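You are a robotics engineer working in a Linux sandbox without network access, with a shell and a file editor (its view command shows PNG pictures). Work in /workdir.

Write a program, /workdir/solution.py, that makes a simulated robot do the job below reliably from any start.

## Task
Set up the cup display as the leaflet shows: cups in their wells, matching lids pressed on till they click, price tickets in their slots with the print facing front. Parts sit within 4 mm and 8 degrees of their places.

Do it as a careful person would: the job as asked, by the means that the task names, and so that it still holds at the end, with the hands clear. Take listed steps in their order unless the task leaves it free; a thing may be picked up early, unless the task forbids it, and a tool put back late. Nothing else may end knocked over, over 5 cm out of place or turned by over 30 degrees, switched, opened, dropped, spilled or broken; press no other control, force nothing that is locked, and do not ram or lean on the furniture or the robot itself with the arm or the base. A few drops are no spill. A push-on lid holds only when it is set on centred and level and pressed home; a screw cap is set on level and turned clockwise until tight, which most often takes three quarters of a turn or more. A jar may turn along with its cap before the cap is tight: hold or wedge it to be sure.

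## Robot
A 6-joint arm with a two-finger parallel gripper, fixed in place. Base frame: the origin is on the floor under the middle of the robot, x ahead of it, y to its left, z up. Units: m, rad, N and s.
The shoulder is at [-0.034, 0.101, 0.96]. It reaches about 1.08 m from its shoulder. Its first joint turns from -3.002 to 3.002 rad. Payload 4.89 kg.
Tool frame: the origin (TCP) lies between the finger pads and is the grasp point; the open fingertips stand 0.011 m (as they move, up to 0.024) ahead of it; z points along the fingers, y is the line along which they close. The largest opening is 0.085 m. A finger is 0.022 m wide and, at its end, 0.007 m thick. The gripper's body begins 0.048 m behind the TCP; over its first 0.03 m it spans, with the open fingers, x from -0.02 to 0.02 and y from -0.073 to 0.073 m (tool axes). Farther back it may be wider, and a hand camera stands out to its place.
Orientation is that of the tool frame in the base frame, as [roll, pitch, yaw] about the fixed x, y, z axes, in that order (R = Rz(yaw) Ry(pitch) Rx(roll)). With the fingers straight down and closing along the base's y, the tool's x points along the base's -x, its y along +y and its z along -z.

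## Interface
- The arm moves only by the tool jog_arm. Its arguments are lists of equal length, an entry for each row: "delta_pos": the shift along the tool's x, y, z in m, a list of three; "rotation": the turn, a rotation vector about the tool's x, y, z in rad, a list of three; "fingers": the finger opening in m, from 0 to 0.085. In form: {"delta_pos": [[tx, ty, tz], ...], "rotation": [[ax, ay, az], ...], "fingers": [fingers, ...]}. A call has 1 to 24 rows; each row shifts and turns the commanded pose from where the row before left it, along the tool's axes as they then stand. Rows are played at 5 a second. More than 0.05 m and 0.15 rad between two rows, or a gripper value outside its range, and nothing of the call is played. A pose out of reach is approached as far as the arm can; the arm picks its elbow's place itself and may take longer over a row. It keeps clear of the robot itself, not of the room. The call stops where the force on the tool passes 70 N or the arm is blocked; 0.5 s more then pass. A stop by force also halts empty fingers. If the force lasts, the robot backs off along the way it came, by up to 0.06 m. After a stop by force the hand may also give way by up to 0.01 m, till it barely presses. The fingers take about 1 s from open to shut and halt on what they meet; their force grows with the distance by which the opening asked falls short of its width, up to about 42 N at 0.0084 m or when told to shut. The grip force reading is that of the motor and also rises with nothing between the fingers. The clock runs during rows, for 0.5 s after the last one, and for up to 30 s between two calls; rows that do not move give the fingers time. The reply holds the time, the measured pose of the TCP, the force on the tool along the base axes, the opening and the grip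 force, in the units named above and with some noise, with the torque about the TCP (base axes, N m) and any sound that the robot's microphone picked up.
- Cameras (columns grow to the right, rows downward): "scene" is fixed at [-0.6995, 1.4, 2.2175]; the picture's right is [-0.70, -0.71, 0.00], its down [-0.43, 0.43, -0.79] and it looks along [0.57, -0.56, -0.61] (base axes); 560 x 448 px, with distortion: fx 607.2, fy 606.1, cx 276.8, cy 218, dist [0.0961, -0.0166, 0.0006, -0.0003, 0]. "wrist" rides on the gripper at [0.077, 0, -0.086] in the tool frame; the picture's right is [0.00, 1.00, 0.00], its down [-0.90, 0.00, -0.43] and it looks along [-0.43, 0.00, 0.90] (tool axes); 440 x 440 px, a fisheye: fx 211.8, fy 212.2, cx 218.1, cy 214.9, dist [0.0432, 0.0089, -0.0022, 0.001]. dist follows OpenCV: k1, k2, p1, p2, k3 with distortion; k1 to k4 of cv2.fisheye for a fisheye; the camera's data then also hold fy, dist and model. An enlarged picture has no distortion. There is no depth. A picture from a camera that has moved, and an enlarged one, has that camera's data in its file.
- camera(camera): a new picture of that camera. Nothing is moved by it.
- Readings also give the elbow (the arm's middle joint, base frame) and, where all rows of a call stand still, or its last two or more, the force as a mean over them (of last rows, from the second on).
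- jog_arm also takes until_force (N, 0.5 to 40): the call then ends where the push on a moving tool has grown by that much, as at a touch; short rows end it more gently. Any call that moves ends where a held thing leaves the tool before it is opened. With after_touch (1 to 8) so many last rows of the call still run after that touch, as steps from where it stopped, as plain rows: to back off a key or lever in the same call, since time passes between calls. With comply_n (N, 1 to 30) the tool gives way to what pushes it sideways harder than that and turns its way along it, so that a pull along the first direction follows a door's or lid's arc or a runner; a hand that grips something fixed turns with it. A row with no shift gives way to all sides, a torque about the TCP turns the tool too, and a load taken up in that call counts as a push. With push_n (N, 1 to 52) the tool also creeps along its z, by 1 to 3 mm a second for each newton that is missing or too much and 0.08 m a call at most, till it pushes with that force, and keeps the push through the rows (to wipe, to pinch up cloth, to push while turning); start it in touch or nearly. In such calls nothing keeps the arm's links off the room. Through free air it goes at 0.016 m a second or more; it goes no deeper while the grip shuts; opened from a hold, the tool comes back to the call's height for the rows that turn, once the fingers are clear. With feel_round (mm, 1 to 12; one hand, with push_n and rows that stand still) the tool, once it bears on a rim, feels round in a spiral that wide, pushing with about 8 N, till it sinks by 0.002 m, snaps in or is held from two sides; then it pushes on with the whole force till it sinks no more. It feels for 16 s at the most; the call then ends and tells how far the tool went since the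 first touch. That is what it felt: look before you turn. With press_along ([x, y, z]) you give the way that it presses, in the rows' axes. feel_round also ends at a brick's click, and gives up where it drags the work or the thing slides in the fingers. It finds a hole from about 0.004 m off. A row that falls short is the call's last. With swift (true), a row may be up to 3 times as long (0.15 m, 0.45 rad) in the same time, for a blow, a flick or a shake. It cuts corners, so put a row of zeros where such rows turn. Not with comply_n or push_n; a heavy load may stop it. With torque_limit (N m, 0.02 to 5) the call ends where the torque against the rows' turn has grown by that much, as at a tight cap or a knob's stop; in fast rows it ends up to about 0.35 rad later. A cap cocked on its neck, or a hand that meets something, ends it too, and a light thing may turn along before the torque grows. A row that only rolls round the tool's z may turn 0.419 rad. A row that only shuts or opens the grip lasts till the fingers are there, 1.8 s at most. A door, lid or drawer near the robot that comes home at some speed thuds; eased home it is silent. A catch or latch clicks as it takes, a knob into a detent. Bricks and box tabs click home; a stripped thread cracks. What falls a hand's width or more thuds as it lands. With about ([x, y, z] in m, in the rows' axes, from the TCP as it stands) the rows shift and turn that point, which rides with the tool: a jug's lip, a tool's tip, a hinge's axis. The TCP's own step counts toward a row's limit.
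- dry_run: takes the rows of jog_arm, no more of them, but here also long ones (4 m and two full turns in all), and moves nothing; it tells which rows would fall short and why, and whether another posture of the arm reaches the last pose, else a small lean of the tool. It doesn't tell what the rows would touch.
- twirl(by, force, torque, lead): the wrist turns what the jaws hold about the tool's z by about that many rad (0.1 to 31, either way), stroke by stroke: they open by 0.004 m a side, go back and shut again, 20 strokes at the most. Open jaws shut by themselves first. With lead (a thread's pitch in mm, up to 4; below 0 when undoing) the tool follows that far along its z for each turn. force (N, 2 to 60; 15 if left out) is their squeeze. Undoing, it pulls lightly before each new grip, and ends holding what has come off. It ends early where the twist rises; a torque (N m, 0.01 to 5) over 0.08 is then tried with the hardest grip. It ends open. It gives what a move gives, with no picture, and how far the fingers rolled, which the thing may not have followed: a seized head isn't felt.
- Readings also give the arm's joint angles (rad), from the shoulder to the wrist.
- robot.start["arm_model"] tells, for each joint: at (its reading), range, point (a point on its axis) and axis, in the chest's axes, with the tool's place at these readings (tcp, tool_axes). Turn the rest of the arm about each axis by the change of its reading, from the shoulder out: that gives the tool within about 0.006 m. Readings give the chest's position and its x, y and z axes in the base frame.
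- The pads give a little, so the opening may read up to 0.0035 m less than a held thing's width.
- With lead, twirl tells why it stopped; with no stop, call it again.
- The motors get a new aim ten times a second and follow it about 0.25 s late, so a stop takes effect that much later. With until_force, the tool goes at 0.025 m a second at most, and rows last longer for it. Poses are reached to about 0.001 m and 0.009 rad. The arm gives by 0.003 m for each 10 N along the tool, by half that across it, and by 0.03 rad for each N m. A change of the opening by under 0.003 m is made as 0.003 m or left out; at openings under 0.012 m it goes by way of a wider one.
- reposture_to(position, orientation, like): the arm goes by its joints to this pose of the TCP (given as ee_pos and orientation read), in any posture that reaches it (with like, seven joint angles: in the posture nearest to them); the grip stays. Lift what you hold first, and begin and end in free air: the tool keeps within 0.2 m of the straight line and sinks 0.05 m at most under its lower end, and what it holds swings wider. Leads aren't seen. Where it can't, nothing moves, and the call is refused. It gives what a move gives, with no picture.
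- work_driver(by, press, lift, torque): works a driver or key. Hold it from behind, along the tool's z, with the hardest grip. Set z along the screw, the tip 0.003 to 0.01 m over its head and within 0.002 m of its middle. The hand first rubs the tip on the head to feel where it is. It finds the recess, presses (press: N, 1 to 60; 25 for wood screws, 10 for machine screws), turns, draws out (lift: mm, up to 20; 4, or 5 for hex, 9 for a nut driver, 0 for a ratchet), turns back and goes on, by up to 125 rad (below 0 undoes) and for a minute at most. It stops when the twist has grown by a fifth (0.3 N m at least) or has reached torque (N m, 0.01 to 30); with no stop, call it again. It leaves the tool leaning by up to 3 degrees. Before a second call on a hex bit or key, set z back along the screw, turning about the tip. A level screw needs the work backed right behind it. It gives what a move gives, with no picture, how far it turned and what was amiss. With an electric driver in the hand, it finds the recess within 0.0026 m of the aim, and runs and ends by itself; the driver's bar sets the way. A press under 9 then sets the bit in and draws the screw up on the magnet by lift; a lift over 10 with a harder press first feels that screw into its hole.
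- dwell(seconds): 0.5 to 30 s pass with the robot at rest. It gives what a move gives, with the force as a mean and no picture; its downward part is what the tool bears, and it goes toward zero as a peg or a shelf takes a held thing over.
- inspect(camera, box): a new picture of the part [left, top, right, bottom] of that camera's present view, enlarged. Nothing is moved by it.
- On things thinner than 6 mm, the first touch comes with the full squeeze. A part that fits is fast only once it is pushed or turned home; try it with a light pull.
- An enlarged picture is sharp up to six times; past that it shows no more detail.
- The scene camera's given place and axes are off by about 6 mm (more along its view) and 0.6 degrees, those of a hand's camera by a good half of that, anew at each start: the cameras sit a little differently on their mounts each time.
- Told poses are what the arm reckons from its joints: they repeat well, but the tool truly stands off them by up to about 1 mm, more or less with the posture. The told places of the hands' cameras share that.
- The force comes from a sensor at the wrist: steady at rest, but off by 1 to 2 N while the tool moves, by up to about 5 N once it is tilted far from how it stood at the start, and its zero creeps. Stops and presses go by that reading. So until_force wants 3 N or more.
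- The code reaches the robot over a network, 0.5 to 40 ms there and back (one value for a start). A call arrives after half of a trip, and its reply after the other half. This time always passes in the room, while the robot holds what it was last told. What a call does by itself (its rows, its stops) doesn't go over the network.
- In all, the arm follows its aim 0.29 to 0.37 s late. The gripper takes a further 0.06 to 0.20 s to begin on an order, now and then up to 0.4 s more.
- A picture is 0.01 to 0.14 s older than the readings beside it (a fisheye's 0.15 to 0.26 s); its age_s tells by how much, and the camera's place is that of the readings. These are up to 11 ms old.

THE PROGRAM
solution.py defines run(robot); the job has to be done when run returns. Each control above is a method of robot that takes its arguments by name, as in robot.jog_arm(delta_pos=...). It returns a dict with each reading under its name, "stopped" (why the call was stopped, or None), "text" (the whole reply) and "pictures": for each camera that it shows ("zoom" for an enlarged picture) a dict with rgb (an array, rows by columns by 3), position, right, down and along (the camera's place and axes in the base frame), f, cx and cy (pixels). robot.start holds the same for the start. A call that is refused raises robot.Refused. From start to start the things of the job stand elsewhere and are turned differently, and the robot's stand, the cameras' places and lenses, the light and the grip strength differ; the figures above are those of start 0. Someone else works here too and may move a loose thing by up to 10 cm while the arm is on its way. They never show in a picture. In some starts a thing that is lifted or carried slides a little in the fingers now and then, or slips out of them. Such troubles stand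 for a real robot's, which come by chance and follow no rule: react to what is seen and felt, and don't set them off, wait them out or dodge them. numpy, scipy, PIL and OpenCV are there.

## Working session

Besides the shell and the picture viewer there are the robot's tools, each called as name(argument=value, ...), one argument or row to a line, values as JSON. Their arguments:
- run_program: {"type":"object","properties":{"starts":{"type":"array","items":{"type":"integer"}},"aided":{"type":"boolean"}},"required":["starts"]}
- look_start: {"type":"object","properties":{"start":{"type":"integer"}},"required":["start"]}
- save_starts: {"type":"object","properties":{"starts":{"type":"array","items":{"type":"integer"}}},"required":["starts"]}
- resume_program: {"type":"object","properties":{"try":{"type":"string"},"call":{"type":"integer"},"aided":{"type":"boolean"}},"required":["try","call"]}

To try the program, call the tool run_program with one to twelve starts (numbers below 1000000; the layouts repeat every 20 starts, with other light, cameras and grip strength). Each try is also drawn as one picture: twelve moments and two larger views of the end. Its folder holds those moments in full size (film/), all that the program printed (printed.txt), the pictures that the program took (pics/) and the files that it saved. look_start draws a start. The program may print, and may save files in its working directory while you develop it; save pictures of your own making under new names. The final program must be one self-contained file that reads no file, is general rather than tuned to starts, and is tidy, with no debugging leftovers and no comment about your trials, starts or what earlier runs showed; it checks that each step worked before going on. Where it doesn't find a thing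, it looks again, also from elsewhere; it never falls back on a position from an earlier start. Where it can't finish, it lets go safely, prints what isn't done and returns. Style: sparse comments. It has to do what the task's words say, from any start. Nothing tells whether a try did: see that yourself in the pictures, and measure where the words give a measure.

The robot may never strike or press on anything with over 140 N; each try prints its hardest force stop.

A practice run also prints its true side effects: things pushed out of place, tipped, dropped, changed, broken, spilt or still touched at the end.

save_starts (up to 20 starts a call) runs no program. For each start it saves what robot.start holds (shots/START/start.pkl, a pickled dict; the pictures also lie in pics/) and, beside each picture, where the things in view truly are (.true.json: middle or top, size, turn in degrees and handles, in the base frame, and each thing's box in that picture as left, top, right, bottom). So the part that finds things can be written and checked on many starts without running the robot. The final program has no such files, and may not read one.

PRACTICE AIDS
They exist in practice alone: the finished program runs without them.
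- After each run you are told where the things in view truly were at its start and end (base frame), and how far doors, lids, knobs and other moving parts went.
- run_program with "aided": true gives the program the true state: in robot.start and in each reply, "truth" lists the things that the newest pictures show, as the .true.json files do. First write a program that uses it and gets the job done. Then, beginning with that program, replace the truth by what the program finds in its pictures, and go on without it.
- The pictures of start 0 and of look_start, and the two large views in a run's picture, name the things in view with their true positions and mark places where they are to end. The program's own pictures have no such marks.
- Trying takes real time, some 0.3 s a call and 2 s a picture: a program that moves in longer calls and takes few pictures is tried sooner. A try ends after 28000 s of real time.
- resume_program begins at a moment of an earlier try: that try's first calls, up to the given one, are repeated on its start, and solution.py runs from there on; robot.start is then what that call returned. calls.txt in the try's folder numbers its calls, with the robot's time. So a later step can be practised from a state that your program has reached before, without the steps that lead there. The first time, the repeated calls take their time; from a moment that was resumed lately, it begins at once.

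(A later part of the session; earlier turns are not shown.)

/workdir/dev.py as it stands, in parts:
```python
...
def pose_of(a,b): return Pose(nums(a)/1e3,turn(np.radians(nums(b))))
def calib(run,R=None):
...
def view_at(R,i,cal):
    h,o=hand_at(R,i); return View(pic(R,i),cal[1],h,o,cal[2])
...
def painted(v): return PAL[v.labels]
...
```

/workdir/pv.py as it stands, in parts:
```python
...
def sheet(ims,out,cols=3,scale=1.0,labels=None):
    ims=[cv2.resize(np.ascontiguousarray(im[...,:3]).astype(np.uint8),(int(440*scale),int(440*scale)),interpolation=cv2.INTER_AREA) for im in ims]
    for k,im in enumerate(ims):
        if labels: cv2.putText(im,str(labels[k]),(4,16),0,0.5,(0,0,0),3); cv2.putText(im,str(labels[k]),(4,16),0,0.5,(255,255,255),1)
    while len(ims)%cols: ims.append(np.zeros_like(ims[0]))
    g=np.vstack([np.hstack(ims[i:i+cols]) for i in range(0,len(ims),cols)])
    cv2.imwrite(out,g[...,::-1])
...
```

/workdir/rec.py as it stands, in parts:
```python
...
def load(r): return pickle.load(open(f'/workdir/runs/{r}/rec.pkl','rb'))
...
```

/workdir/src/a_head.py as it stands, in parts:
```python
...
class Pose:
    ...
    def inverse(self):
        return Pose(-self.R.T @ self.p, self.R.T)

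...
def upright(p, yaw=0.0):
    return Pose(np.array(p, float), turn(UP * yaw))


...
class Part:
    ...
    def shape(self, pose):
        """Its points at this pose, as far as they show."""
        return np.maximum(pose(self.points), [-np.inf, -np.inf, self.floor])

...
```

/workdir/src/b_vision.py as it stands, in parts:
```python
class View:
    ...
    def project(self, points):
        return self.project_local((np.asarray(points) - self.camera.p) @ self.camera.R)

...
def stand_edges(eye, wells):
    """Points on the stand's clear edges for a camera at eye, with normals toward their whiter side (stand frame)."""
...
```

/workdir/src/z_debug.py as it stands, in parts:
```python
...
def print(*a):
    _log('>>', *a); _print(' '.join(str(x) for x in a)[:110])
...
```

```bash
cd /workdir && for s in 8 9 6 10 0 14 16 17; do echo "== $s"; head -8 runs/013_start$s/log.txt | cut -c1-700 | grep -v "confirm\|close_on\|pick\|weigh\|sees"; done
```

```text
== 8
     fit_stand [675.12  84.57 730.89] [ 0.3 -0.   0.3] sup 1.00
     fit_stand [635.3   85.01 722.39] [  32.1    0.9 -176.7] sup 0.44
     fit_stand [670.4   82.5  733.64] [-0.1  0.1  0. ] sup 0.98
  [23 32s] survey [670.4   82.5  733.64] [-0.1  0.1  0. ] mount [ 0.41  1.12 -4.85  8.15 -7.15  0.16] white [103.2  102.27  94.55]
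yc:[605 441] rc:[520 357] gc:[690 358] oc:[520 440] bc:[690 440] pc:[605 357] yl:[ 515 -278] rl:[ 689 -278] gl:[ 602 -193] ol:[ 689 -193] bl:[ 515 -193] pl:[ 602 -278] yt:[516 115] rt:[515 -16] gt:[515 246] ot:[515 -81] bt:[517  50] pt:[516 181] clutter [([431.0, -368.0], 28), ([430.0, -332.0], 31), ([669.0, -504.0], 23), ([754.0, -228.0], 37), ([791.0, -560.0], 23), ([854.0, -586.0], 24), ([772.0, -228.0], 23), ([966.0, -209.0], 24), ([968.0, -230.0], 26)]
== 9
     fit_stand [719.77 134.05 734.66] [0.3 0.  0.2] sup 0.95
     fit_stand [679.7  133.35 726.15] [  31.5    1.9 -176.7] sup 0.43
     fit_stand [720.47 131.39 733.07] [-0.   0.2  0. ] sup 1.00
  [23 32s] survey [720.47 131.39 733.07] [-0.   0.2  0. ] mount [-0.    2.52  0.61  5.77 -6.94 -0.67] white [ 90.96 101.87 107.14]
yc:[655 489] rc:[569 387] gc:[740 407] oc:[579 508] bc:[740 489] pc:[655 406] yl:[ 582 -242] rl:[ 740 -229] gl:[ 652 -144] ol:[ 739 -144] bl:[ 565 -144] pl:[ 652 -229] yt:[567 164] rt:[567  33] gt:[566 294] ot:[567 -32] bt:[567  99] pt:[567 229] clutter [([483.0, -318.0], 24), ([482.0, -292.0], 23), ([483.0, -278.0], 27), ([808.0, -179.0], 35), ([827.0, -457.0], 24), ([822.0, -179.0], 24), ([564.0, 93.0], 29)]
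== 6
     fit_stand [716.92  32.44 730.4 ] [0.  0.7 0.3] sup 1.00
     fit_stand [676.21  32.57 723.2 ] [  31.    -0.1 -177. ] sup 0.43
     fit_stand [720.54  31.18 732.64] [-0.   0.1 -0. ] sup 1.00
  [23 31s] survey [720.54  31.18 732.64] [-0.   0.1 -0. ] mount [-0.19  4.91  0.29 -0.49 -4.64  1.01] white [ 99.38 101.49  99.13]
yc:[656 389] rc:[570 306] gc:[755 320] oc:[561 377] bc:[741 389] pc:[656 306] yl:[ 565 -329] rl:[ 739 -329] gl:[ 652 -244] ol:[ 739 -244] bl:[ 565 -243] pl:[ 636 -336] yt:[565  64] rt:[567 -67] gt:[567 194] ot:[ 567 -132] bt:[567  -1] pt:[567 129] clutter [([485.0, -418.0], 24), ([485.0, -382.0], 28), ([807.0, -278.0], 35), ([823.0, -279.0], 24), ([999.0, 168.0], 22), ([993.0, 153.0], 25)]
== 10
     fit_stand [824.39 -64.71 724.89] [-0.   0.   5.4] sup 0.17
     fit_stand [733.75 -57.44 756.1 ] [   0.    -0.  -178.8] sup 0.11
     fit_stand [623.14 -19.56 732.92] [-0.   0.  -0.2] sup 1.00
     fit_stand [584.31 -19.33 724.75] [-37.5   0.  175.9] sup 0.34
     fit_stand [620.75 -16.96 732.93] [0.1 0.2 0. ] sup 0.99
  [23 31s] survey [620.75 -16.96 732.93] [0.1 0.2 0. ] mount [ 0.74 -0.68 -1.67  3.18  5.47 -1.58] white [100.19 101.93  97.93]
yc:[545 331] rc:[470 258] gc:[640 258] oc:[470 341] bc:[640 341] pc:[555 258] yl:[ 466 -377] rl:[ 640 -377] gl:[ 553 -292] ol:[ 640 -292] bl:[ 468 -291] pl:[ 542 -397] yt:[465  17] rt:[ 467 -115] gt:[467 146] ot:[ 467 -180] bt:[467 -49] pt:[467  81] clutter [([382.0, -465.0], 26), ([707.0, -326.0], 36), ([928.0, 38.0], 23), ([382.0, -425.0], 25), ([725.0, -327.0], 23), ([367.0, 179.0], 33)]
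== 0
     fit_stand [626.21 127.63 727.18] [-0.5  0.   0. ] sup 1.00
     fit_stand [586.79 130.91 724.13] [  38.9   -6.  -175.1] sup 0.34
     fit_stand [620.84 132.45 734.67] [-0.1  0.   0.1] sup 0.99
  [23 31s] survey [620.84 132.45 734.67] [-0.1  0.   0.1] mount [-0.    0.86 -8.83  2.33  9.97  4.04] white [ 96.55 101.4  102.04]
yc:[555 491] rc:[470 407] gc:[626 390] oc:[468 481] bc:[640 491] pc:[556 407] yl:[ 466 -229] rl:[ 640 -228] gl:[ 552 -143] ol:[ 640 -143] bl:[ 465 -143] pl:[ 553 -228] yt:[466 165] rt:[467  34] gt:[465 296] ot:[467 -32] bt:[467 100] pt:[465 231] clutter [([381.0, -319.0], 27), ([381.0, -294.0], 26), ([705.0, -177.0], 38), ([723.0, -178.0], 23), ([383.0, 607.0], 24)]
== 14
     fit_stand [722.86  80.83 728.46] [ 0.1  0.  -0.2] sup 1.00
     fit_stand [681.67  81.19 721.28] [-32.3  -0.1 177. ] sup 0.33
     fit_stand [720.87  81.53 733.29] [ 0.   0.1 -0.1] sup 0.99
  [23 30s] survey [720.87  81.53 733.29] [ 0.   0.1 -0.1] mount [ 0.49  2.92 -5.32  2.84  0.21 -1.5 ] white [103.8  101.65  94.57]
yc:[656 440] rc:[571 357] gc:[741 357] oc:[571 440] bc:[746 459] pc:[656 357] yl:[ 569 -293] rl:[ 739 -279] gl:[ 652 -193] ol:[ 739 -194] bl:[ 564 -179] pl:[ 652 -278] yt:[567 114] rt:[567 -17] gt:[565 244] ot:[565 -82] bt:[567  49] pt:[565 178] clutter [([482.0, -367.0], 26), ([482.0, -342.0], 26), ([482.0, -325.0], 28), ([805.0, -228.0], 38), ([822.0, -229.0], 23), ([960.0, -143.0], 24), ([957.0, -164.0], 24), ([562.0, 48.0], 34)]
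== 16
     fit_stand [770.67  91.37 731.4 ] [0.4 0.  0.1] sup 0.92
     fit_stand [728.05  82.   726.05] [  30.4    7.8 -174.4] sup 0.38
     fit_stand [770.74  82.85 733.41] [0.  0.1 0. ] sup 0.99
  [23 30s] survey [770.74  82.85 733.41] [0.  0.1 0. ] mount [-5.91 -0.3  -2.75 -4.44 -5.09 -2.47] white [ 99.02 101.98  99.01]
yc:[706 441] rc:[621 358] gc:[791 358] oc:[620 441] bc:[783 461] pc:[706 358] yl:[ 638 -284] rl:[ 790 -277] gl:[ 715 -188] ol:[ 790 -192] bl:[ 616 -192] pl:[ 703 -277] yt:[615 115] rt:[617 -15] gt:[617 246] ot:[615 -80] bt:[617  50] pt:[617 181] clutter [([534.0, -369.0], 25), ([533.0, -333.0], 28), ([857.0, -225.0], 37), ([1107.0, -670.0], 35), ([873.0, -226.0], 24)]
== 17
     fit_stand [808.74  87.64 737.56] [0.1 1.5 0.3] sup 0.99
     fit_stand [765.96  88.   730.45] [-36.4   0.  176.3] sup 0.34
     fit_stand [808.79  94.   716.38] [-0.7  1.5 -0.1] sup 0.42
     fit_stand [808.86  87.9  736.59] [0.  3.2 0.6] sup 0.84
     fit_stand [765.27  87.54 730.63] [  35.8   -0.2 -176.3] sup 0.36
     fit_stand [808.59  94.81 717.77] [-0.6  1.7 -0.1] sup 0.42
>> Stopped: the stand could not be measured
>> Not done: yellow cup, red cup, green cup, orange cup, blue cup, purple cup, yellow lid, red lid, green lid, orange lid, blue lid, purple lid, yellow ticket, red ticket, green ticket, orange ticket, blue ticket, purple ticket
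```

```bash
cd /workdir && grep -n "" runs/013_start8/log.txt | sed -n '/purple ticket/,$p' | cut -c1-220 | tail -75; echo; grep -n "" runs/013_start10/log.txt | sed -n '/purple ticket/,$p' | cut -c1-220 | head -150
```

```text
113:  [216 353s] weigh_grip True w 0.0019 sup [] change [-0.16 -0.4   0.  ] [ 0. -0.  0.]
114:  [216 353s] sees_stand True
115:  [219 357s] sink short -1.0 off [-0.1  -0.16] F [0.6, -0.3, 0.7]
116:  [224 368s] seated purple ticket True sup 1.00 [ 0.03 -0.09 -0.99] [ 0.1 -0.3  0. ]
117:  [226 372s] confirm blue ticket True sup [1.0] [516.76  49.49 753.51] [ 0.  -0.   0.1]
118:  [229 377s] close_on True w 0.0019 rise 45
119:  [229 377s] pick blue ticket w 0.0019 f 18 yaw -90 lean 0 final True in_hand [ 0.35  0.   30.19] [-127.3 -127.3    0. ]
120:  [231 380s] weigh_grip True w 0.0019 sup [] change [-0.16 -0.6   0.  ] [-0. -0. -0.]
121:  [231 380s] sees_stand True
122:  [236 387s] sink short -0.4 off [ 0.04 -0.55] F [1.1, -0.4, 1.4]
123:  [241 398s] seated blue ticket True sup 0.98 [ 0.01 -0.45 -1.21] [ 0.  -0.3  0.1]
124:  [243 402s] confirm orange ticket True sup [0.58] [515.53 -80.61 753.64] [ 0.  -0.8  4.2]
125:  [247 409s] close_on True w 0.0029 rise 48
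126:  [247 409s] pick orange ticket w 0.0029 f 18 yaw -86 lean -0 final True in_hand [ 0.04 -0.   29.65] [127.3 127.3   0. ]
127:  [249 412s] weigh_grip True w 0.0019 sup [] change [-0.58 -0.4  -0.  ] [ 0. -0. -0.]
128:  [249 412s] sees_stand True
129:  [254 419s] sink short -0.1 off [ 0.1  -0.39] F [0.7, -1.1, 1.0]
130:  [259 429s] seated orange ticket True sup 0.98 [-0.01 -0.   -0.98] [ 0.1 -0.3 -0. ]
131:  [261 433s] confirm green ticket False sup [0.45] [515.21 245.47 753.62] [ 0.   0.7 -3.6]
132:  [263 437s] search green ticket [515.7  245.68 753.62] [ 0.   0.  -1.6]
133:  [265 441s] confirm green ticket True sup [1.0] [516.34 245.56 753.45] [ 0.1  0.3 -0.1]
134:  [268 446s] close_on True w 0.0019 rise 45
135:  [268 446s] pick green ticket w 0.0019 f 18 yaw -90 lean 0 final True in_hand [-0.22 -0.   30.35] [-127.3 -127.3    0.1]
136:  [270 449s] weigh_grip True w 0.0019 sup [] change [-0.16 -0.9   0.  ] [-0.  0. -0.]
137:  [270 449s] sees_stand True
138:  [273 454s] sink short -0.2 off [0.14 0.06] F [-0.1, -0.9, 1.6]
139:  [277 463s] seated green ticket True sup 1.00 [ 0.29  0.46 -0.75] [ 0.1 -0.1  0.1]
140:  [279 467s] confirm red ticket False sup [0.48] [515.36 -15.63 753.59] [ 0.   0.8 -3.6]
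141:  [281 471s] search red ticket [516.38 -15.62 753.62] [-0.   0.   0.1]
142:  [283 476s] confirm red ticket True sup [1.0] [516.41 -15.66 753.53] [ 0.  -0.   0.1]
143:  [286 481s] close_on True w 0.0019 rise 45
144:  [286 481s] pick red ticket w 0.0019 f 18 yaw -90 lean 0 final True in_hand [ 0.56  0.   29.57] [-127.3 -127.3    0. ]
145:  [288 484s] weigh_grip True w 0.0019 sup [] change [-0.4 -0.5  0. ] [-0. -0. -0.]
146:  [288 484s] sees_stand True
147:  [291 489s] sink short -0.1 off [ 0.31 -0.44] F [0.7, -1.3, 1.3]
148:  [295 497s] seated red ticket True sup 1.00 [ 0.38  0.03 -0.57] [ 0.  -0.1  0.1]
149:  [297 501s] confirm yellow ticket False sup [0.47] [515.12 115.18 753.6 ] [ 0.   1.4 -3.9]
150:  [299 505s] search yellow ticket [514.66 115.48 753.63] [-0.   0.  -0.5]
151:  [301 510s] confirm yellow ticket False sup [0.76] [514.43 113.25 753.65] [0.  0.5 0. ]
152:  [304 516s] search yellow ticket [514.32 115.18 753.62] [-0.   0.  -0.3]
153:  [306 520s] confirm yellow ticket False sup [0.74] [514.21 113.33 753.65] [-0.   0.2  0.1]
154:  [309 526s] search yellow ticket [514.65 115.14 753.63] [ 0.   0.  -0.3]
155:  [311 531s] confirm yellow ticket False sup [0.76] [514.37 113.29 753.65] [0.  0.3 0. ]
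156:  [314 537s] search yellow ticket [514.63 115.29 753.63] [0.  0.  0.1]
157:  [316 541s] confirm yellow ticket False sup [0.76] [514.44 113.21 753.66] [ 0.  -0.1  0.2]
158:  [319 547s] search yellow ticket [514.91 115.08 753.63] [ 0.   0.  -0.4]
159:  [321 552s] confirm yellow ticket False sup [0.74] [514.39 113.58 753.64] [0.  0.2 0. ]
160:  [324 558s] search yellow ticket [514.68 115.08 753.63] [ 0.   0.  -0.2]
161:  [326 562s] confirm yellow ticket False sup [0.73] [514.33 113.39 753.65] [0.  0.1 0.1]
162:>> yellow ticket: it could not be taken
163:  [329 568s] search yellow ticket [517.04 115.08 753.64] [0. 0. 0.]
164:  [331 572s] confirm yellow ticket True sup [1.0] [516.22 114.78 753.53] [ 0.   0.2 -0.1]
165:  [334 578s] close_on True w 0.0019 rise 45
166:  [334 578s] pick yellow ticket w 0.0019 f 18 yaw -90 lean -0 final True in_hand [ 0.35 -0.   29.87] [-127.3 -127.3    0. ]
167:  [336 581s] weigh_grip True w 0.0019 sup [] change [ 0.24 -0.5  -0.  ] [ 0. -0.  0.]
168:  [336 581s] sees_stand True
169:  [339 586s] sink short 0.2 off [-0.03  0.17] F [0.5, -0.3, 1.7]
170:  [343 594s] seated yellow ticket True sup 1.00 [ 0.03 -0.21 -0.66] [ 0.1 -0.2 -0.1]
171:  [345 595s] sees_stand True
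172:  [345 595s] seated yellow lid True sup 0.96 [ 0.19  0.22 -0.4 ] [ 0.1 -0.7  0. ]
173:  [345 595s] seated red lid True sup 1.00 [-0.07  0.28  0.04] [-0.1 -0.7  0. ]
174:  [345 595s] seated yellow ticket True sup 0.99 [ 0.46 -0.04 -0.87] [-0.1  0.3 -0. ]
175:  [345 595s] seated red ticket True sup 0.93 [ 0.3  -0.04 -0.64] [0.  0.1 0.1]
176:  [347 597s] sees_stand True
177:  [347 597s] seated green lid True sup 1.00 [ 0.19  0.19 -0.1 ] [ 0.  -0.5  0. ]
178:  [347 597s] seated orange lid True sup 0.99 [-0.89  0.13 -0.39] [-0.  -0.5  0. ]
179:  [347 597s] seated green ticket True sup 0.99 [ 0.35  0.25 -0.59] [-0.   0.1 -0.1]
180:  [347 597s] seated orange ticket True sup 0.97 [ 0.13 -0.2  -0.94] [ 0.   0.1 -0.1]
181:  [349 599s] sees_stand True
182:  [349 599s] seated blue lid True sup 0.88 [-0.02  0.65 -0.22] [ 0.1 -0.4  0. ]
183:  [349 599s] seated purple lid True sup 0.92 [ 0.93  0.46 -0.04] [-0.  -0.1  0. ]
184:  [349 599s] seated blue ticket True sup 1.00 [ 0.04 -0.23 -1.05] [ 0.  -0.2 -0. ]
185:  [349 599s] seated purple ticket True sup 0.99 [ 0.03 -0.08 -1.16] [-0.1 -0.2  0.1]
186:>> The display is set up.
187:cpu 19.3 s

115:  [217 353s] confirm purple ticket True sup [1.0] [467.3   80.32 752.79] [ 0.   0.3 -0. ]
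116:  [220 359s] close_on True w 0.0019 rise 48
117:  [220 359s] pick purple ticket w 0.0019 f 32 yaw -90 lean 0 final True in_hand [-0.12  0.   29.31] [-127.3 -127.3    0. ]
118:   ! 221 360.1 [0.4673, 0.0805, 0.855] stopped in row 4: the held thing left the tool; the commande None
119:>> purple ticket: the way was cut short: stopped in row 4: the held thing left the tool; the commanded pose is now the measured one
120:  [225 366s] confirm blue ticket True sup [1.0] [467.29 -49.88 752.68] [0.  0.2 0.1]
121:  [228 371s] close_on True w 0.0019 rise 45
122:  [228 371s] pick blue ticket w 0.0019 f 31 yaw -90 lean 0 final True in_hand [-0.44  0.   29.62] [-127.3 -127.3    0.1]
123:  [230 374s] weigh_grip True w 0.0019 sup [] change [-0.17  0.4   0.  ] [-0. -0.  0.]
124:  [230 374s] sees_stand True
125:  [233 379s] sink short -0.4 off [ 0.1  -0.01] F [-0.2, -0.6, 0.6]
126:  [238 389s] seated blue ticket True sup 1.00 [ 0.32  0.69 -0.6 ] [-0.  -0.1 -0.2]
127:  [240 394s] confirm orange ticket True sup [1.0] [ 467.39 -180.54  752.73] [0.  0.1 0.1]
128:  [243 400s] close_on True w 0.0019 rise 48
129:  [243 400s] pick orange ticket w 0.0019 f 31 yaw -90 lean 0 final True in_hand [-0.54 -0.   29.47] [-127.3 -127.3    0. ]
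130:  [245 403s] weigh_grip True w 0.0019 sup [] change [ 0.08  0.9  -0.  ] [ 0. -0.  0.]
131:  [245 403s] sees_stand True
132:  [249 409s] sink short -0.2 off [ 0.25 -0.14] F [0.4, -0.4, 0.5]
133:  [254 419s] seated orange ticket True sup 1.00 [ 0.16  0.16 -0.72] [-0.1 -0.2  0. ]
134:  [256 423s] confirm green ticket True sup [1.0] [466.8  145.77 752.83] [0.  0.1 0.1]
135:  [259 429s] close_on True w 0.0019 rise 48
136:  [259 429s] pick green ticket w 0.0019 f 31 yaw -90 lean 0 final True in_hand [-0.04  0.   29.57] [-127.3 -127.3    0. ]
137:  [261 433s] weigh_grip True w 0.0019 sup [] change [-0.25  0.8   0.  ] [-0.  0. -0.]
138:  [261 433s] sees_stand True
139:  [265 438s] sink short 7.5 off [-0.22  0.47] F [0.1, 0.0, 0.4]
140:  [268 441s] weigh_grip True w 0.0019 sup [] change [0.  0.2 0. ] [0. 0. 0.]
141:  [268 441s] sees_stand True
142:  [271 445s] sink short -0.3 off [0.61 0.16] F [-0.3, 0.0, 1.4]
143:  [275 454s] seated green ticket True sup 0.98 [ 0.1   0.52 -0.76] [ 0.  -0.2 -0.3]
144:  [277 458s] confirm red ticket True sup [1.0] [ 467.19 -115.61  752.65] [ 0.1  0.2 -0. ]
145:  [280 464s] close_on True w 0.0019 rise 45
146:  [280 464s] pick red ticket w 0.0019 f 31 yaw -90 lean 0 final True in_hand [ 0.34  0.   30.05] [-127.3 -127.3    0.1]
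147:  [282 467s] weigh_grip False w 0.0019 sup [] change [ 1.38  0.8  -0.  ] [-0. -0.  0.]
148:  [282 467s] sees_stand True
149:  [287 475s] square_up w 0.0019
150:  [289 477s] weigh_grip True w 0.0019 sup [] change [ 0.99  0.8  -0.  ] [-0.  0.  0.]
151:  [292 482s] sink short 0.0 off [ 0.26 -0.08] F [0.0, 0.3, 1.2]
152:  [296 490s] seated red ticket True sup 1.00 [-0.   -0.23 -1.2 ] [-0.  -0.2 -0.3]
153:  [298 494s] confirm yellow ticket False sup [0.52] [464.78  17.79 752.93] [0.  0.2 0.2]
154:  [300 499s] search yellow ticket [465.07  15.71 752.93] [-0.   0.  -0.1]
155:  [302 503s] confirm yellow ticket False sup [0.73] [465.06  13.62 752.95] [-0.   0.1  0.1]
156:  [304 508s] search yellow ticket [465.24  15.37 752.92] [-0.  0. -0.]
157:  [306 512s] confirm yellow ticket False sup [0.76] [464.92  13.8  752.94] [-0.   0.6 -0. ]
158:  [308 516s] search yellow ticket [465.05  15.52 752.93] [-0.   0.  -0.1]
159:  [310 521s] confirm yellow ticket False sup [0.74] [464.84  13.65 752.95] [0.  0.6 0. ]
160:  [312 525s] search yellow ticket [465.16  15.76 752.93] [-0.   0.  -0.1]
161:  [314 529s] confirm yellow ticket False sup [0.74] [464.99  13.56 752.95] [-0.   0.4 -0. ]
162:  [317 535s] search yellow ticket [465.29  15.91 752.93] [-0.   0.  -0.1]
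163:  [319 540s] confirm yellow ticket False sup [0.76] [464.95  14.03 752.95] [ 0.   0.7 -0.1]
164:  [322 546s] search yellow ticket [465.01  15.76 752.93] [-0.  0. -0.]
165:  [324 551s] confirm yellow ticket False sup [0.74] [465.14  13.63 752.95] [-0.   0.2  0.1]
166:>> yellow ticket: it could not be taken
167:  [326 555s] search purple ticket [468.36  81.37 752.91] [ 0.   0.  -2.4]
168:  [328 560s] confirm purple ticket False sup [0.48] [468.21  80.69 752.92] [ 0.   0.9 -3.2]
169:  [331 566s] search purple ticket [468.24  81.24 752.91] [ 0.   0.  -2.3]
170:  [333 570s] confirm purple ticket False sup [0.41] [468.41  78.93 752.93] [-0.  -0.2 -2.8]
171:  [336 576s] search purple ticket [469.63  81.07 752.93] [-0.   0.   0.1]
172:  [338 580s] confirm purple ticket True sup [0.86] [469.48  80.66 752.8 ] [0.  0.3 0.1]
173:  [341 586s] close_on True w 0.0019 rise 48
174:  [341 586s] pick purple ticket w 0.0019 f 31 yaw -90 lean -0 final True in_hand [-0.59  0.   29.98] [-127.3 -127.3    0. ]
175:  [343 590s] weigh_grip True w 0.0019 sup [] change [-0.34  0.7   0.  ] [ 0. -0.  0.]
176:  [343 590s] sees_stand True
177:  [348 597s] sink short -0.2 off [ 0.16 -0.23] F [-0.2, -0.1, 0.9]
178:  [353 607s] seated purple ticket True sup 1.00 [-0.01  0.55 -0.43] [-0.1 -0.2 -0. ]
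179:  [355 610s] search yellow ticket [464.9   15.77 752.91] [-0.   0.  -0.5]
180:  [357 614s] confirm yellow ticket False sup [0.74] [464.99  13.94 752.94] [0.  0.4 0. ]
181:  [359 618s] search yellow ticket [464.74  15.47 752.92] [-0.   0.  -0.1]
182:  [361 622s] confirm yellow ticket False sup [0.73] [464.93  13.86 752.93] [0.  0.4 0. ]
183:  [363 626s] search yellow ticket [465.09  15.7  752.93] [-0.   0.  -0.3]
184:  [365 630s] confirm yellow ticket False sup [0.76] [464.9   14.12 752.94] [ 0.   0.5 -0. ]
185:  [367 634s] search yellow ticket [465.46  15.64 752.92] [-0.   0.  -0.1]
186:  [369 638s] confirm yellow ticket False sup [0.73] [464.91  13.82 752.93] [-0.   0.4 -0. ]
187:  [371 642s] search yellow ticket [464.62  15.78 752.93] [-0.  0. -0.]
188:  [373 646s] confirm yellow ticket False sup [0.76] [464.94  14.19 752.95] [-0.   0.3  0. ]
189:  [375 650s] search yellow ticket [465.2   15.72 752.93] [-0.   0.  -0.1]
190:  [377 654s] confirm yellow ticket False sup [0.74] [465.01  14.05 752.95] [-0.   0.3  0.1]
191:  [379 658s] search yellow ticket [465.06  15.56 752.92] [-0.   0.  -0.1]
192:  [381 662s] confirm yellow ticket False sup [0.76] [465.1   13.96 752.94] [0.  0.4 0.1]
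193:>> yellow ticket: it could not be taken
194:  [383 666s] search yellow ticket [465.65  15.7  752.94] [-0.   0.  -0.3]
195:  [385 670s] confirm yellow ticket False sup [0.76] [465.04  13.92 752.95] [ 0.   0.6 -0.1]
196:  [387 674s] search yellow ticket [465.12  15.72 752.92] [-0.   0.  -0.2]
197:  [389 678s] confirm yellow ticket False sup [0.76] [465.04  14.14 752.93] [ 0.   0.6 -0.1]
198:  [391 681s] search yellow ticket [465.45  15.84 752.93] [-0.   0.  -0.1]
199:  [393 686s] confirm yellow ticket False sup [0.76] [464.87  14.03 752.94] [ 0.   0.7 -0.1]
200:  [395 689s] search yellow ticket [465.37  15.52 752.93] [-0.   0.  -0.3]
201:  [397 694s] confirm yellow ticket False sup [0.76] [465.14  14.21 752.94] [0.  0.5 0. ]
202:  [399 697s] search yellow ticket [464.95  15.82 752.93] [-0.   0.  -0.1]
203:  [401 701s] confirm yellow ticket False sup [0.76] [465.1   14.14 752.95] [0.  0.5 0. ]
204:  [403 705s] search yellow ticket [465.19  15.82 752.93] [ 0.  0. -0.]
205:  [405 709s] confirm yellow ticket False sup [0.74] [464.78  14.04 752.94] [ 0.   0.8 -0. ]
206:  [407 713s] search yellow ticket [464.84  15.84 752.92] [-0.   0.  -0.1]
207:  [409 718s] confirm yellow ticket False sup [0.76] [465.16  14.06 752.95] [0.  0.4 0.1]
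208:>> yellow ticket: it could not be taken
209:  [411 722s] search yellow ticket [465.24  15.69 752.93] [-0.   0.  -0.3]
210:  [413 726s] confirm yellow ticket False sup [0.76] [464.94  13.93 752.94] [ 0.   0.7 -0. ]
211:  [415 730s] search yellow ticket [465.37  15.57 752.94] [-0.   0.  -0.1]
212:  [417 734s] confirm yellow ticket False sup [0.76] [464.92  14.1  752.95] [ 0.   0.7 -0.1]
213:  [419 738s] search yellow ticket [464.99  15.7  752.93] [-0.   0.  -0.1]
214:  [421 742s] confirm yellow ticket False sup [0.76] [465.1   13.87 752.95] [0.  0.5 0. ]
215:  [423 746s] search yellow ticket [465.28  15.79 752.92] [-0.   0.  -0.2]
216:  [425 750s] confirm yellow ticket False sup [0.74] [464.86  14.24 752.94] [ 0.   0.8 -0.1]
217:  [427 754s] search yellow ticket [465.26  15.82 752.93] [-0.   0.  -0.1]
218:  [429 758s] confirm yellow ticket False sup [0.74] [465.13  14.36 752.95] [-0.   0.1  0.2]
219:  [431 762s] search yellow ticket [465.21  15.6  752.93] [-0.   0.  -0.3]
220:  [433 766s] confirm yellow ticket False sup [0.76] [465.1   14.18 752.95] [ 0.   0.6 -0. ]
221:  [439 776s] locate yellow ticket at [473.5   15.92 747.93] True sup [0.99, 0.95] [467.32  15.76 752.82] [-0.  -0.  -0.4]
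222:  [439 776s] search yellow ticket [467.32  15.76 752.82] [-0.  -0.  -0.4]
223:  [441 779s] confirm yellow ticket True sup [1.0] [467.04  15.18 752.7 ] [ 0.   0.3 -0. ]
224:  [444 784s] close_on True w 0.0019 rise 45
225:  [444 784s] pick yellow ticket w 0.0019 f 32 yaw -90 lean -0 final True in_hand [-0.04 -0.   30.3 ] [-127.3 -127.3    0. ]
226:  [446 787s] weigh_grip True w 0.0019 sup [] change [ 0.08  0.6  -0.  ] [ 0. -0. -0.]
227:  [446 787s] sees_stand True
228:  [449 792s] sink short -0.7 off [ 0.01 -0.27] F [0.1, -0.1, 0.7]
229:  [453 800s] seated yellow ticket True sup 1.00 [-0.07  0.12 -1.16] [-0.1 -0.1 -0. ]
230:  [455 802s] sees_stand True
231:  [455 802s] seated yellow lid True sup 0.99 [-0.38  1.18 -0.78] [-0.  -0.6 -0. ]
232:  [455 802s] seated red lid True sup 1.00 [-0.75  0.65 -0.39] [-0.1 -0.7 -0. ]
233:  [455 802s] seated yellow ticket True sup 1.00 [ 0.08  0.32 -1.19] [-0.2 -0.  -0.1]
234:  [455 802s] seated red ticket True sup 1.00 [-0.05 -0.37 -1.04] [-0.1 -0.2 -0.2]
235:  [457 804s] sees_stand True
236:  [457 804s] seated green lid True sup 1.00 [ 0.17  0.81 -0.11] [-0.1 -0.4 -0. ]
237:  [457 804s] seated orange lid True sup 1.00 [-0.28  0.81 -0.3 ] [-0.1 -0.5  0. ]
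238:  [457 804s] seated green ticket True sup 1.00 [ 0.23  0.44 -0.68] [ 0.  -0.1 -0.2]
239:  [457 804s] seated orange ticket True sup 0.96 [ 0.1   0.12 -0.66] [-0.2 -0.1 -0.1]
240:  [459 806s] sees_stand True
241:  [459 806s] seated blue lid True sup 0.98 [-0.32  0.62 -0.11] [-0.  -0.5 -0. ]
242:  [459 806s] seated purple lid True sup 0.98 [1.25 1.33 0.24] [-0.1 -0.3  0. ]
243:  [459 806s] seated blue ticket True sup 1.00 [ 0.17  0.63 -0.88] [-0.2 -0.1 -0.2]
244:  [459 806s] seated purple ticket True sup 0.99 [ 0.05  0.43 -0.78] [-0.2 -0.1  0. ]
245:>> The display is set up.
246:cpu 25.7 s
```

```bash
cd /workdir && sed -n 5,30p runs/013_start6/log.txt | cut -c1-200; cat pv.py rec.py; cat > t12.py <<'EOF'
from dev import *
run=sys.argv[1]; R=load(run); cal=calib(run,R)
ims=[]
for i in map(int,sys.argv[2:]):
    v=view_at(R,i,cal); ims+= [v.rgb.astype(np.uint8), painted(v)]
h=max(i.shape[0] for i in ims)
ims=[cv2.resize(i,(448,448)) for i in ims]
rows=[np.hstack(ims[k:k+4]+[np.zeros((448,448,3),np.uint8)]*(4-len(ims[k:k+4]))) for k in range(0,len(ims),4)]
cv2.imwrite('tmp/v.png',np.vstack(rows)[...,::-1])
EOF
python3 - <<'EOF'
from rec import load
R=load('013_start6'); print([i for i,r in enumerate(R[:60]) if r[0]=='inspect'])
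EOF
```

```text
yc:[656 389] rc:[570 306] gc:[755 320] oc:[561 377] bc:[741 389] pc:[656 306] yl:[ 565 -329] rl:[ 739 -329] gl:[ 652 -244] ol:[ 739 -244] bl:[ 565 -243] pl:[ 636 -336] yt:[565  64] rt:[567 -67] gt:[56
  [25 36s] confirm purple cup True sup [0.84] [654.83 306.02 762.96] [0.1 0.  0. ]
  [28 41s] close_on True w 0.0536 rise 45
  [28 41s] pick purple cup w 0.0536 f 32 yaw -90 lean 0 final True in_hand [ 0.29 -0.   33.44] [-127.2 -127.2    0.1]
  [30 46s] weigh_grip True w 0.0532 sup [0.4, 0.74] change [ 0.29  1.5  -2.89] [-2.5 -0.1  0. ]
  [30 46s] sees_stand True
  [34 52s] sink short 1.0 off [-0.37  0.22] F [0.5, 0.0, 0.6]
  [37 56s] seated purple cup True sup 0.81 [-0.39 -0.02  0.4 ] [ 0.5 -0.1 -0. ]
  [39 60s] confirm blue cup True sup [0.88] [739.88 388.77 760.55] [ 0.1 -0.  -0.4]
>> blue cup: the hand has no room to take it
  [41 63s] confirm orange cup True sup [0.86] [560.8  376.95 758.02] [ 0.1 -0.   0.7]
  [44 68s] close_on True w 0.0473 rise 45
  [44 68s] pick orange cup w 0.0473 f 25 yaw -90 lean 0 final True in_hand [ 0.64 -0.   29.58] [-127.2 -127.2    0.1]
  [46 73s] weigh_grip True w 0.0473 sup [0.77, 0.77] change [ 0.21 -0.16 -0.29] [-0.  -0.1  0. ]
  [46 73s] sees_stand True
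  [51 80s] sink short 0.6 off [-0.82  0.37] F [0.5, -0.1, 0.6]
  [54 84s] seated orange cup True sup 0.78 [-0.66  0.06  0.15] [ 0.4 -0.1 -0. ]
  [56 87s] confirm green cup True sup [0.84] [754.13 319.92 754.9 ] [ 0.1  0.  -0.1]
  [59 92s] close_on True w 0.0437 rise 45
  [59 92s] pick green cup w 0.0437 f 28 yaw -90 lean 0 final True in_hand [-0.33 -0.   27.3 ] [-127.2 -127.2    0.1]
  [61 96s] weigh_grip True w 0.0437 sup [0.79, 0.78] change [ 0.64 -0.52 -0.31] [ 0.1 -0.2  0. ]
  [61 96s] sees_stand True
  [64 101s] sink short 0.9 off [ 0.14 -0.45] F [0.6, 0.2, 0.2]
  [67 104s] seated green cup True sup 0.82 [ 0.61 -0.95  0.47] [ 0.6 -0.3 -0. ]
  [69 107s] confirm red cup True sup [0.9] [569.97 305.85 752.33] [ 0.1 -0.   0.8]
  [72 113s] close_on True w 0.0395 rise 45
import sys,cv2,numpy as np
from rec import load
def pic(R,i):
    p=R[i][2]['pictures']; k='zoom' if 'zoom' in p else list(p)[0]
    return p[k]
def sheet(ims,out,cols=3,scale=1.0,labels=None):
    ims=[cv2.resize(np.ascontiguousarray(im[...,:3]).astype(np.uint8),(int(440*scale),int(440*scale)),interpolation=cv2.INTER_AREA) for im in ims]
    for k,im in enumerate(ims):
        if labels: cv2.putText(im,str(labels[k]),(4,16),0,0.5,(0,0,0),3); cv2.putText(im,str(labels[k]),(4,16),0,0.5,(255,255,255),1)
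    while len(ims)%cols: ims.append(np.zeros_like(ims[0]))
    g=np.vstack([np.hstack(ims[i:i+cols]) for i in range(0,len(ims),cols)])
    cv2.imwrite(out,g[...,::-1])
if __name__=='__main__':
    ims=[];labs=[];R=None
    for a in sys.argv[3:]:
        if '_start' in a: R=load(a); name=a
        else: ims.append(pic(R,int(a))['rgb']); labs.append(name[3:]+' '+a)
    sheet(ims,'/workdir/tmp/v.png',int(sys.argv[1]),float(sys.argv[2]),labs)
import pickle,sys,numpy as np
def load(r): return pickle.load(open(f'/workdir/runs/{r}/rec.pkl','rb'))
def show(R,a,b):
    for i in range(a,min(b,len(R))):
        n,kw,rep=R[i]
        if n=='jog_arm':
            d=np.array(kw['delta_pos']).sum(0)*1e3
            o={k:v for k,v in kw.items() if k not in('delta_pos','rotation','fingers')}
            print(i,'t%.1f'%rep['t'],'rows',len(kw['delta_pos']),'d',d.round(1),'f%.4f'%kw['fingers'][-1],o,'->',(np.array(rep['ee_pos'])*1e3).round(1),'F',rep['contact_force'],'T',rep['wrist_torque'],'w',rep['opening'],rep['finger_force'],(rep['stopped'] or '')[:60],rep.get('heard') or '')
        else: print(i,n,kw)
if __name__=='__main__':
    R=load(sys.argv[1])
    for a,b in zip(sys.argv[2::2],sys.argv[3::2]): show(R,int(a),int(b)); print()
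[4, 6, 9, 11, 13, 15, 17, 19, 21, 23, 25, 30, 37, 39, 41, 46, 54, 56]
```

```bash
cd /workdir && python3 t12.py 013_start6 15 23 25 39
```

```text
(no output)
```

View /workdir/tmp/v.png

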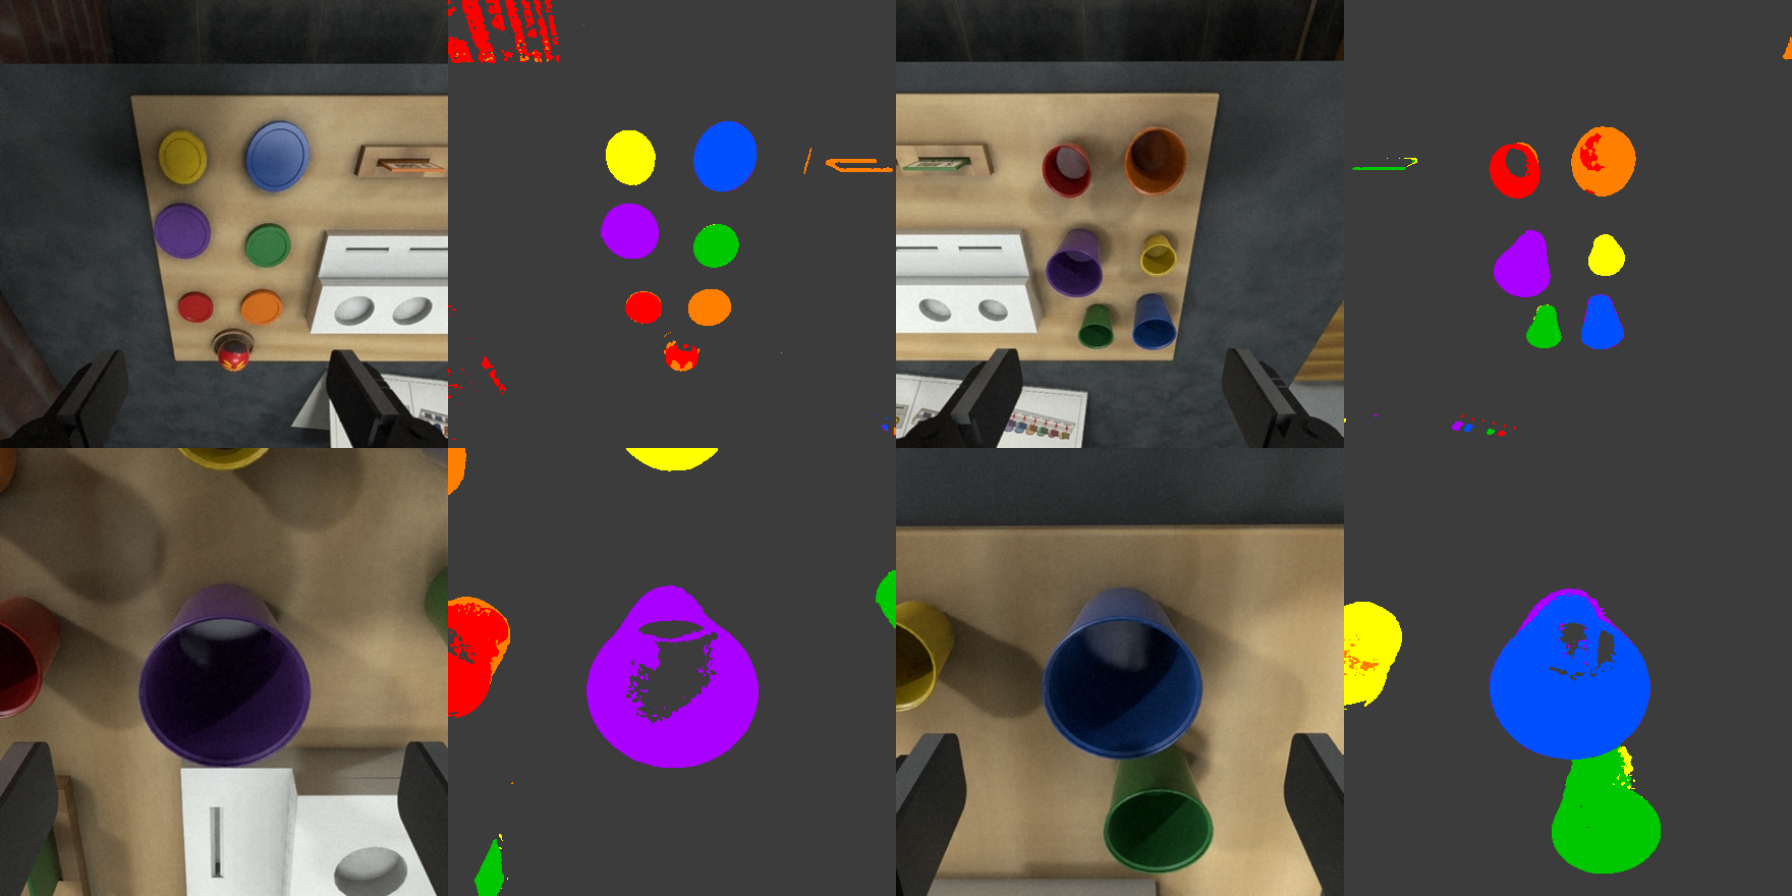

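```bash
cd /workdir && cat > t13.py <<'EOF'
from dev import *
run='013_start17'; R=load(run)
ins=[i for i,r in enumerate(R) if r[0] in('inspect','camera')]; print(ins)
cal=[None,np.zeros(6),np.ones(3)]
stand=pose_of('808.74  87.64 737.56','0.1 1.5 0.3'); true=upright([0.821,0.082,0.732])
ims=[]
for i in ins[:6]:
    v=view_at(R,i,cal); im=v.rgb.astype(np.uint8).copy()
    for st,c in ((stand,(255,0,0)),(true,(0,255,0))):
        l,_=stand_edges(st.inverse(v.camera.p),range(6))
        for p in v.project(st(l)): cv2.circle(im,tuple(int(x) for x in np.clip(p,-1e4,1e4)),1,c,-1)
    ims.append(im)
sheet(ims,'tmp/v.png',3,1.2)
EOF
python3 t13.py
```

```text
[2, 4, 6, 9, 11, 13, 15, 17, 19, 22, 24, 26]
```

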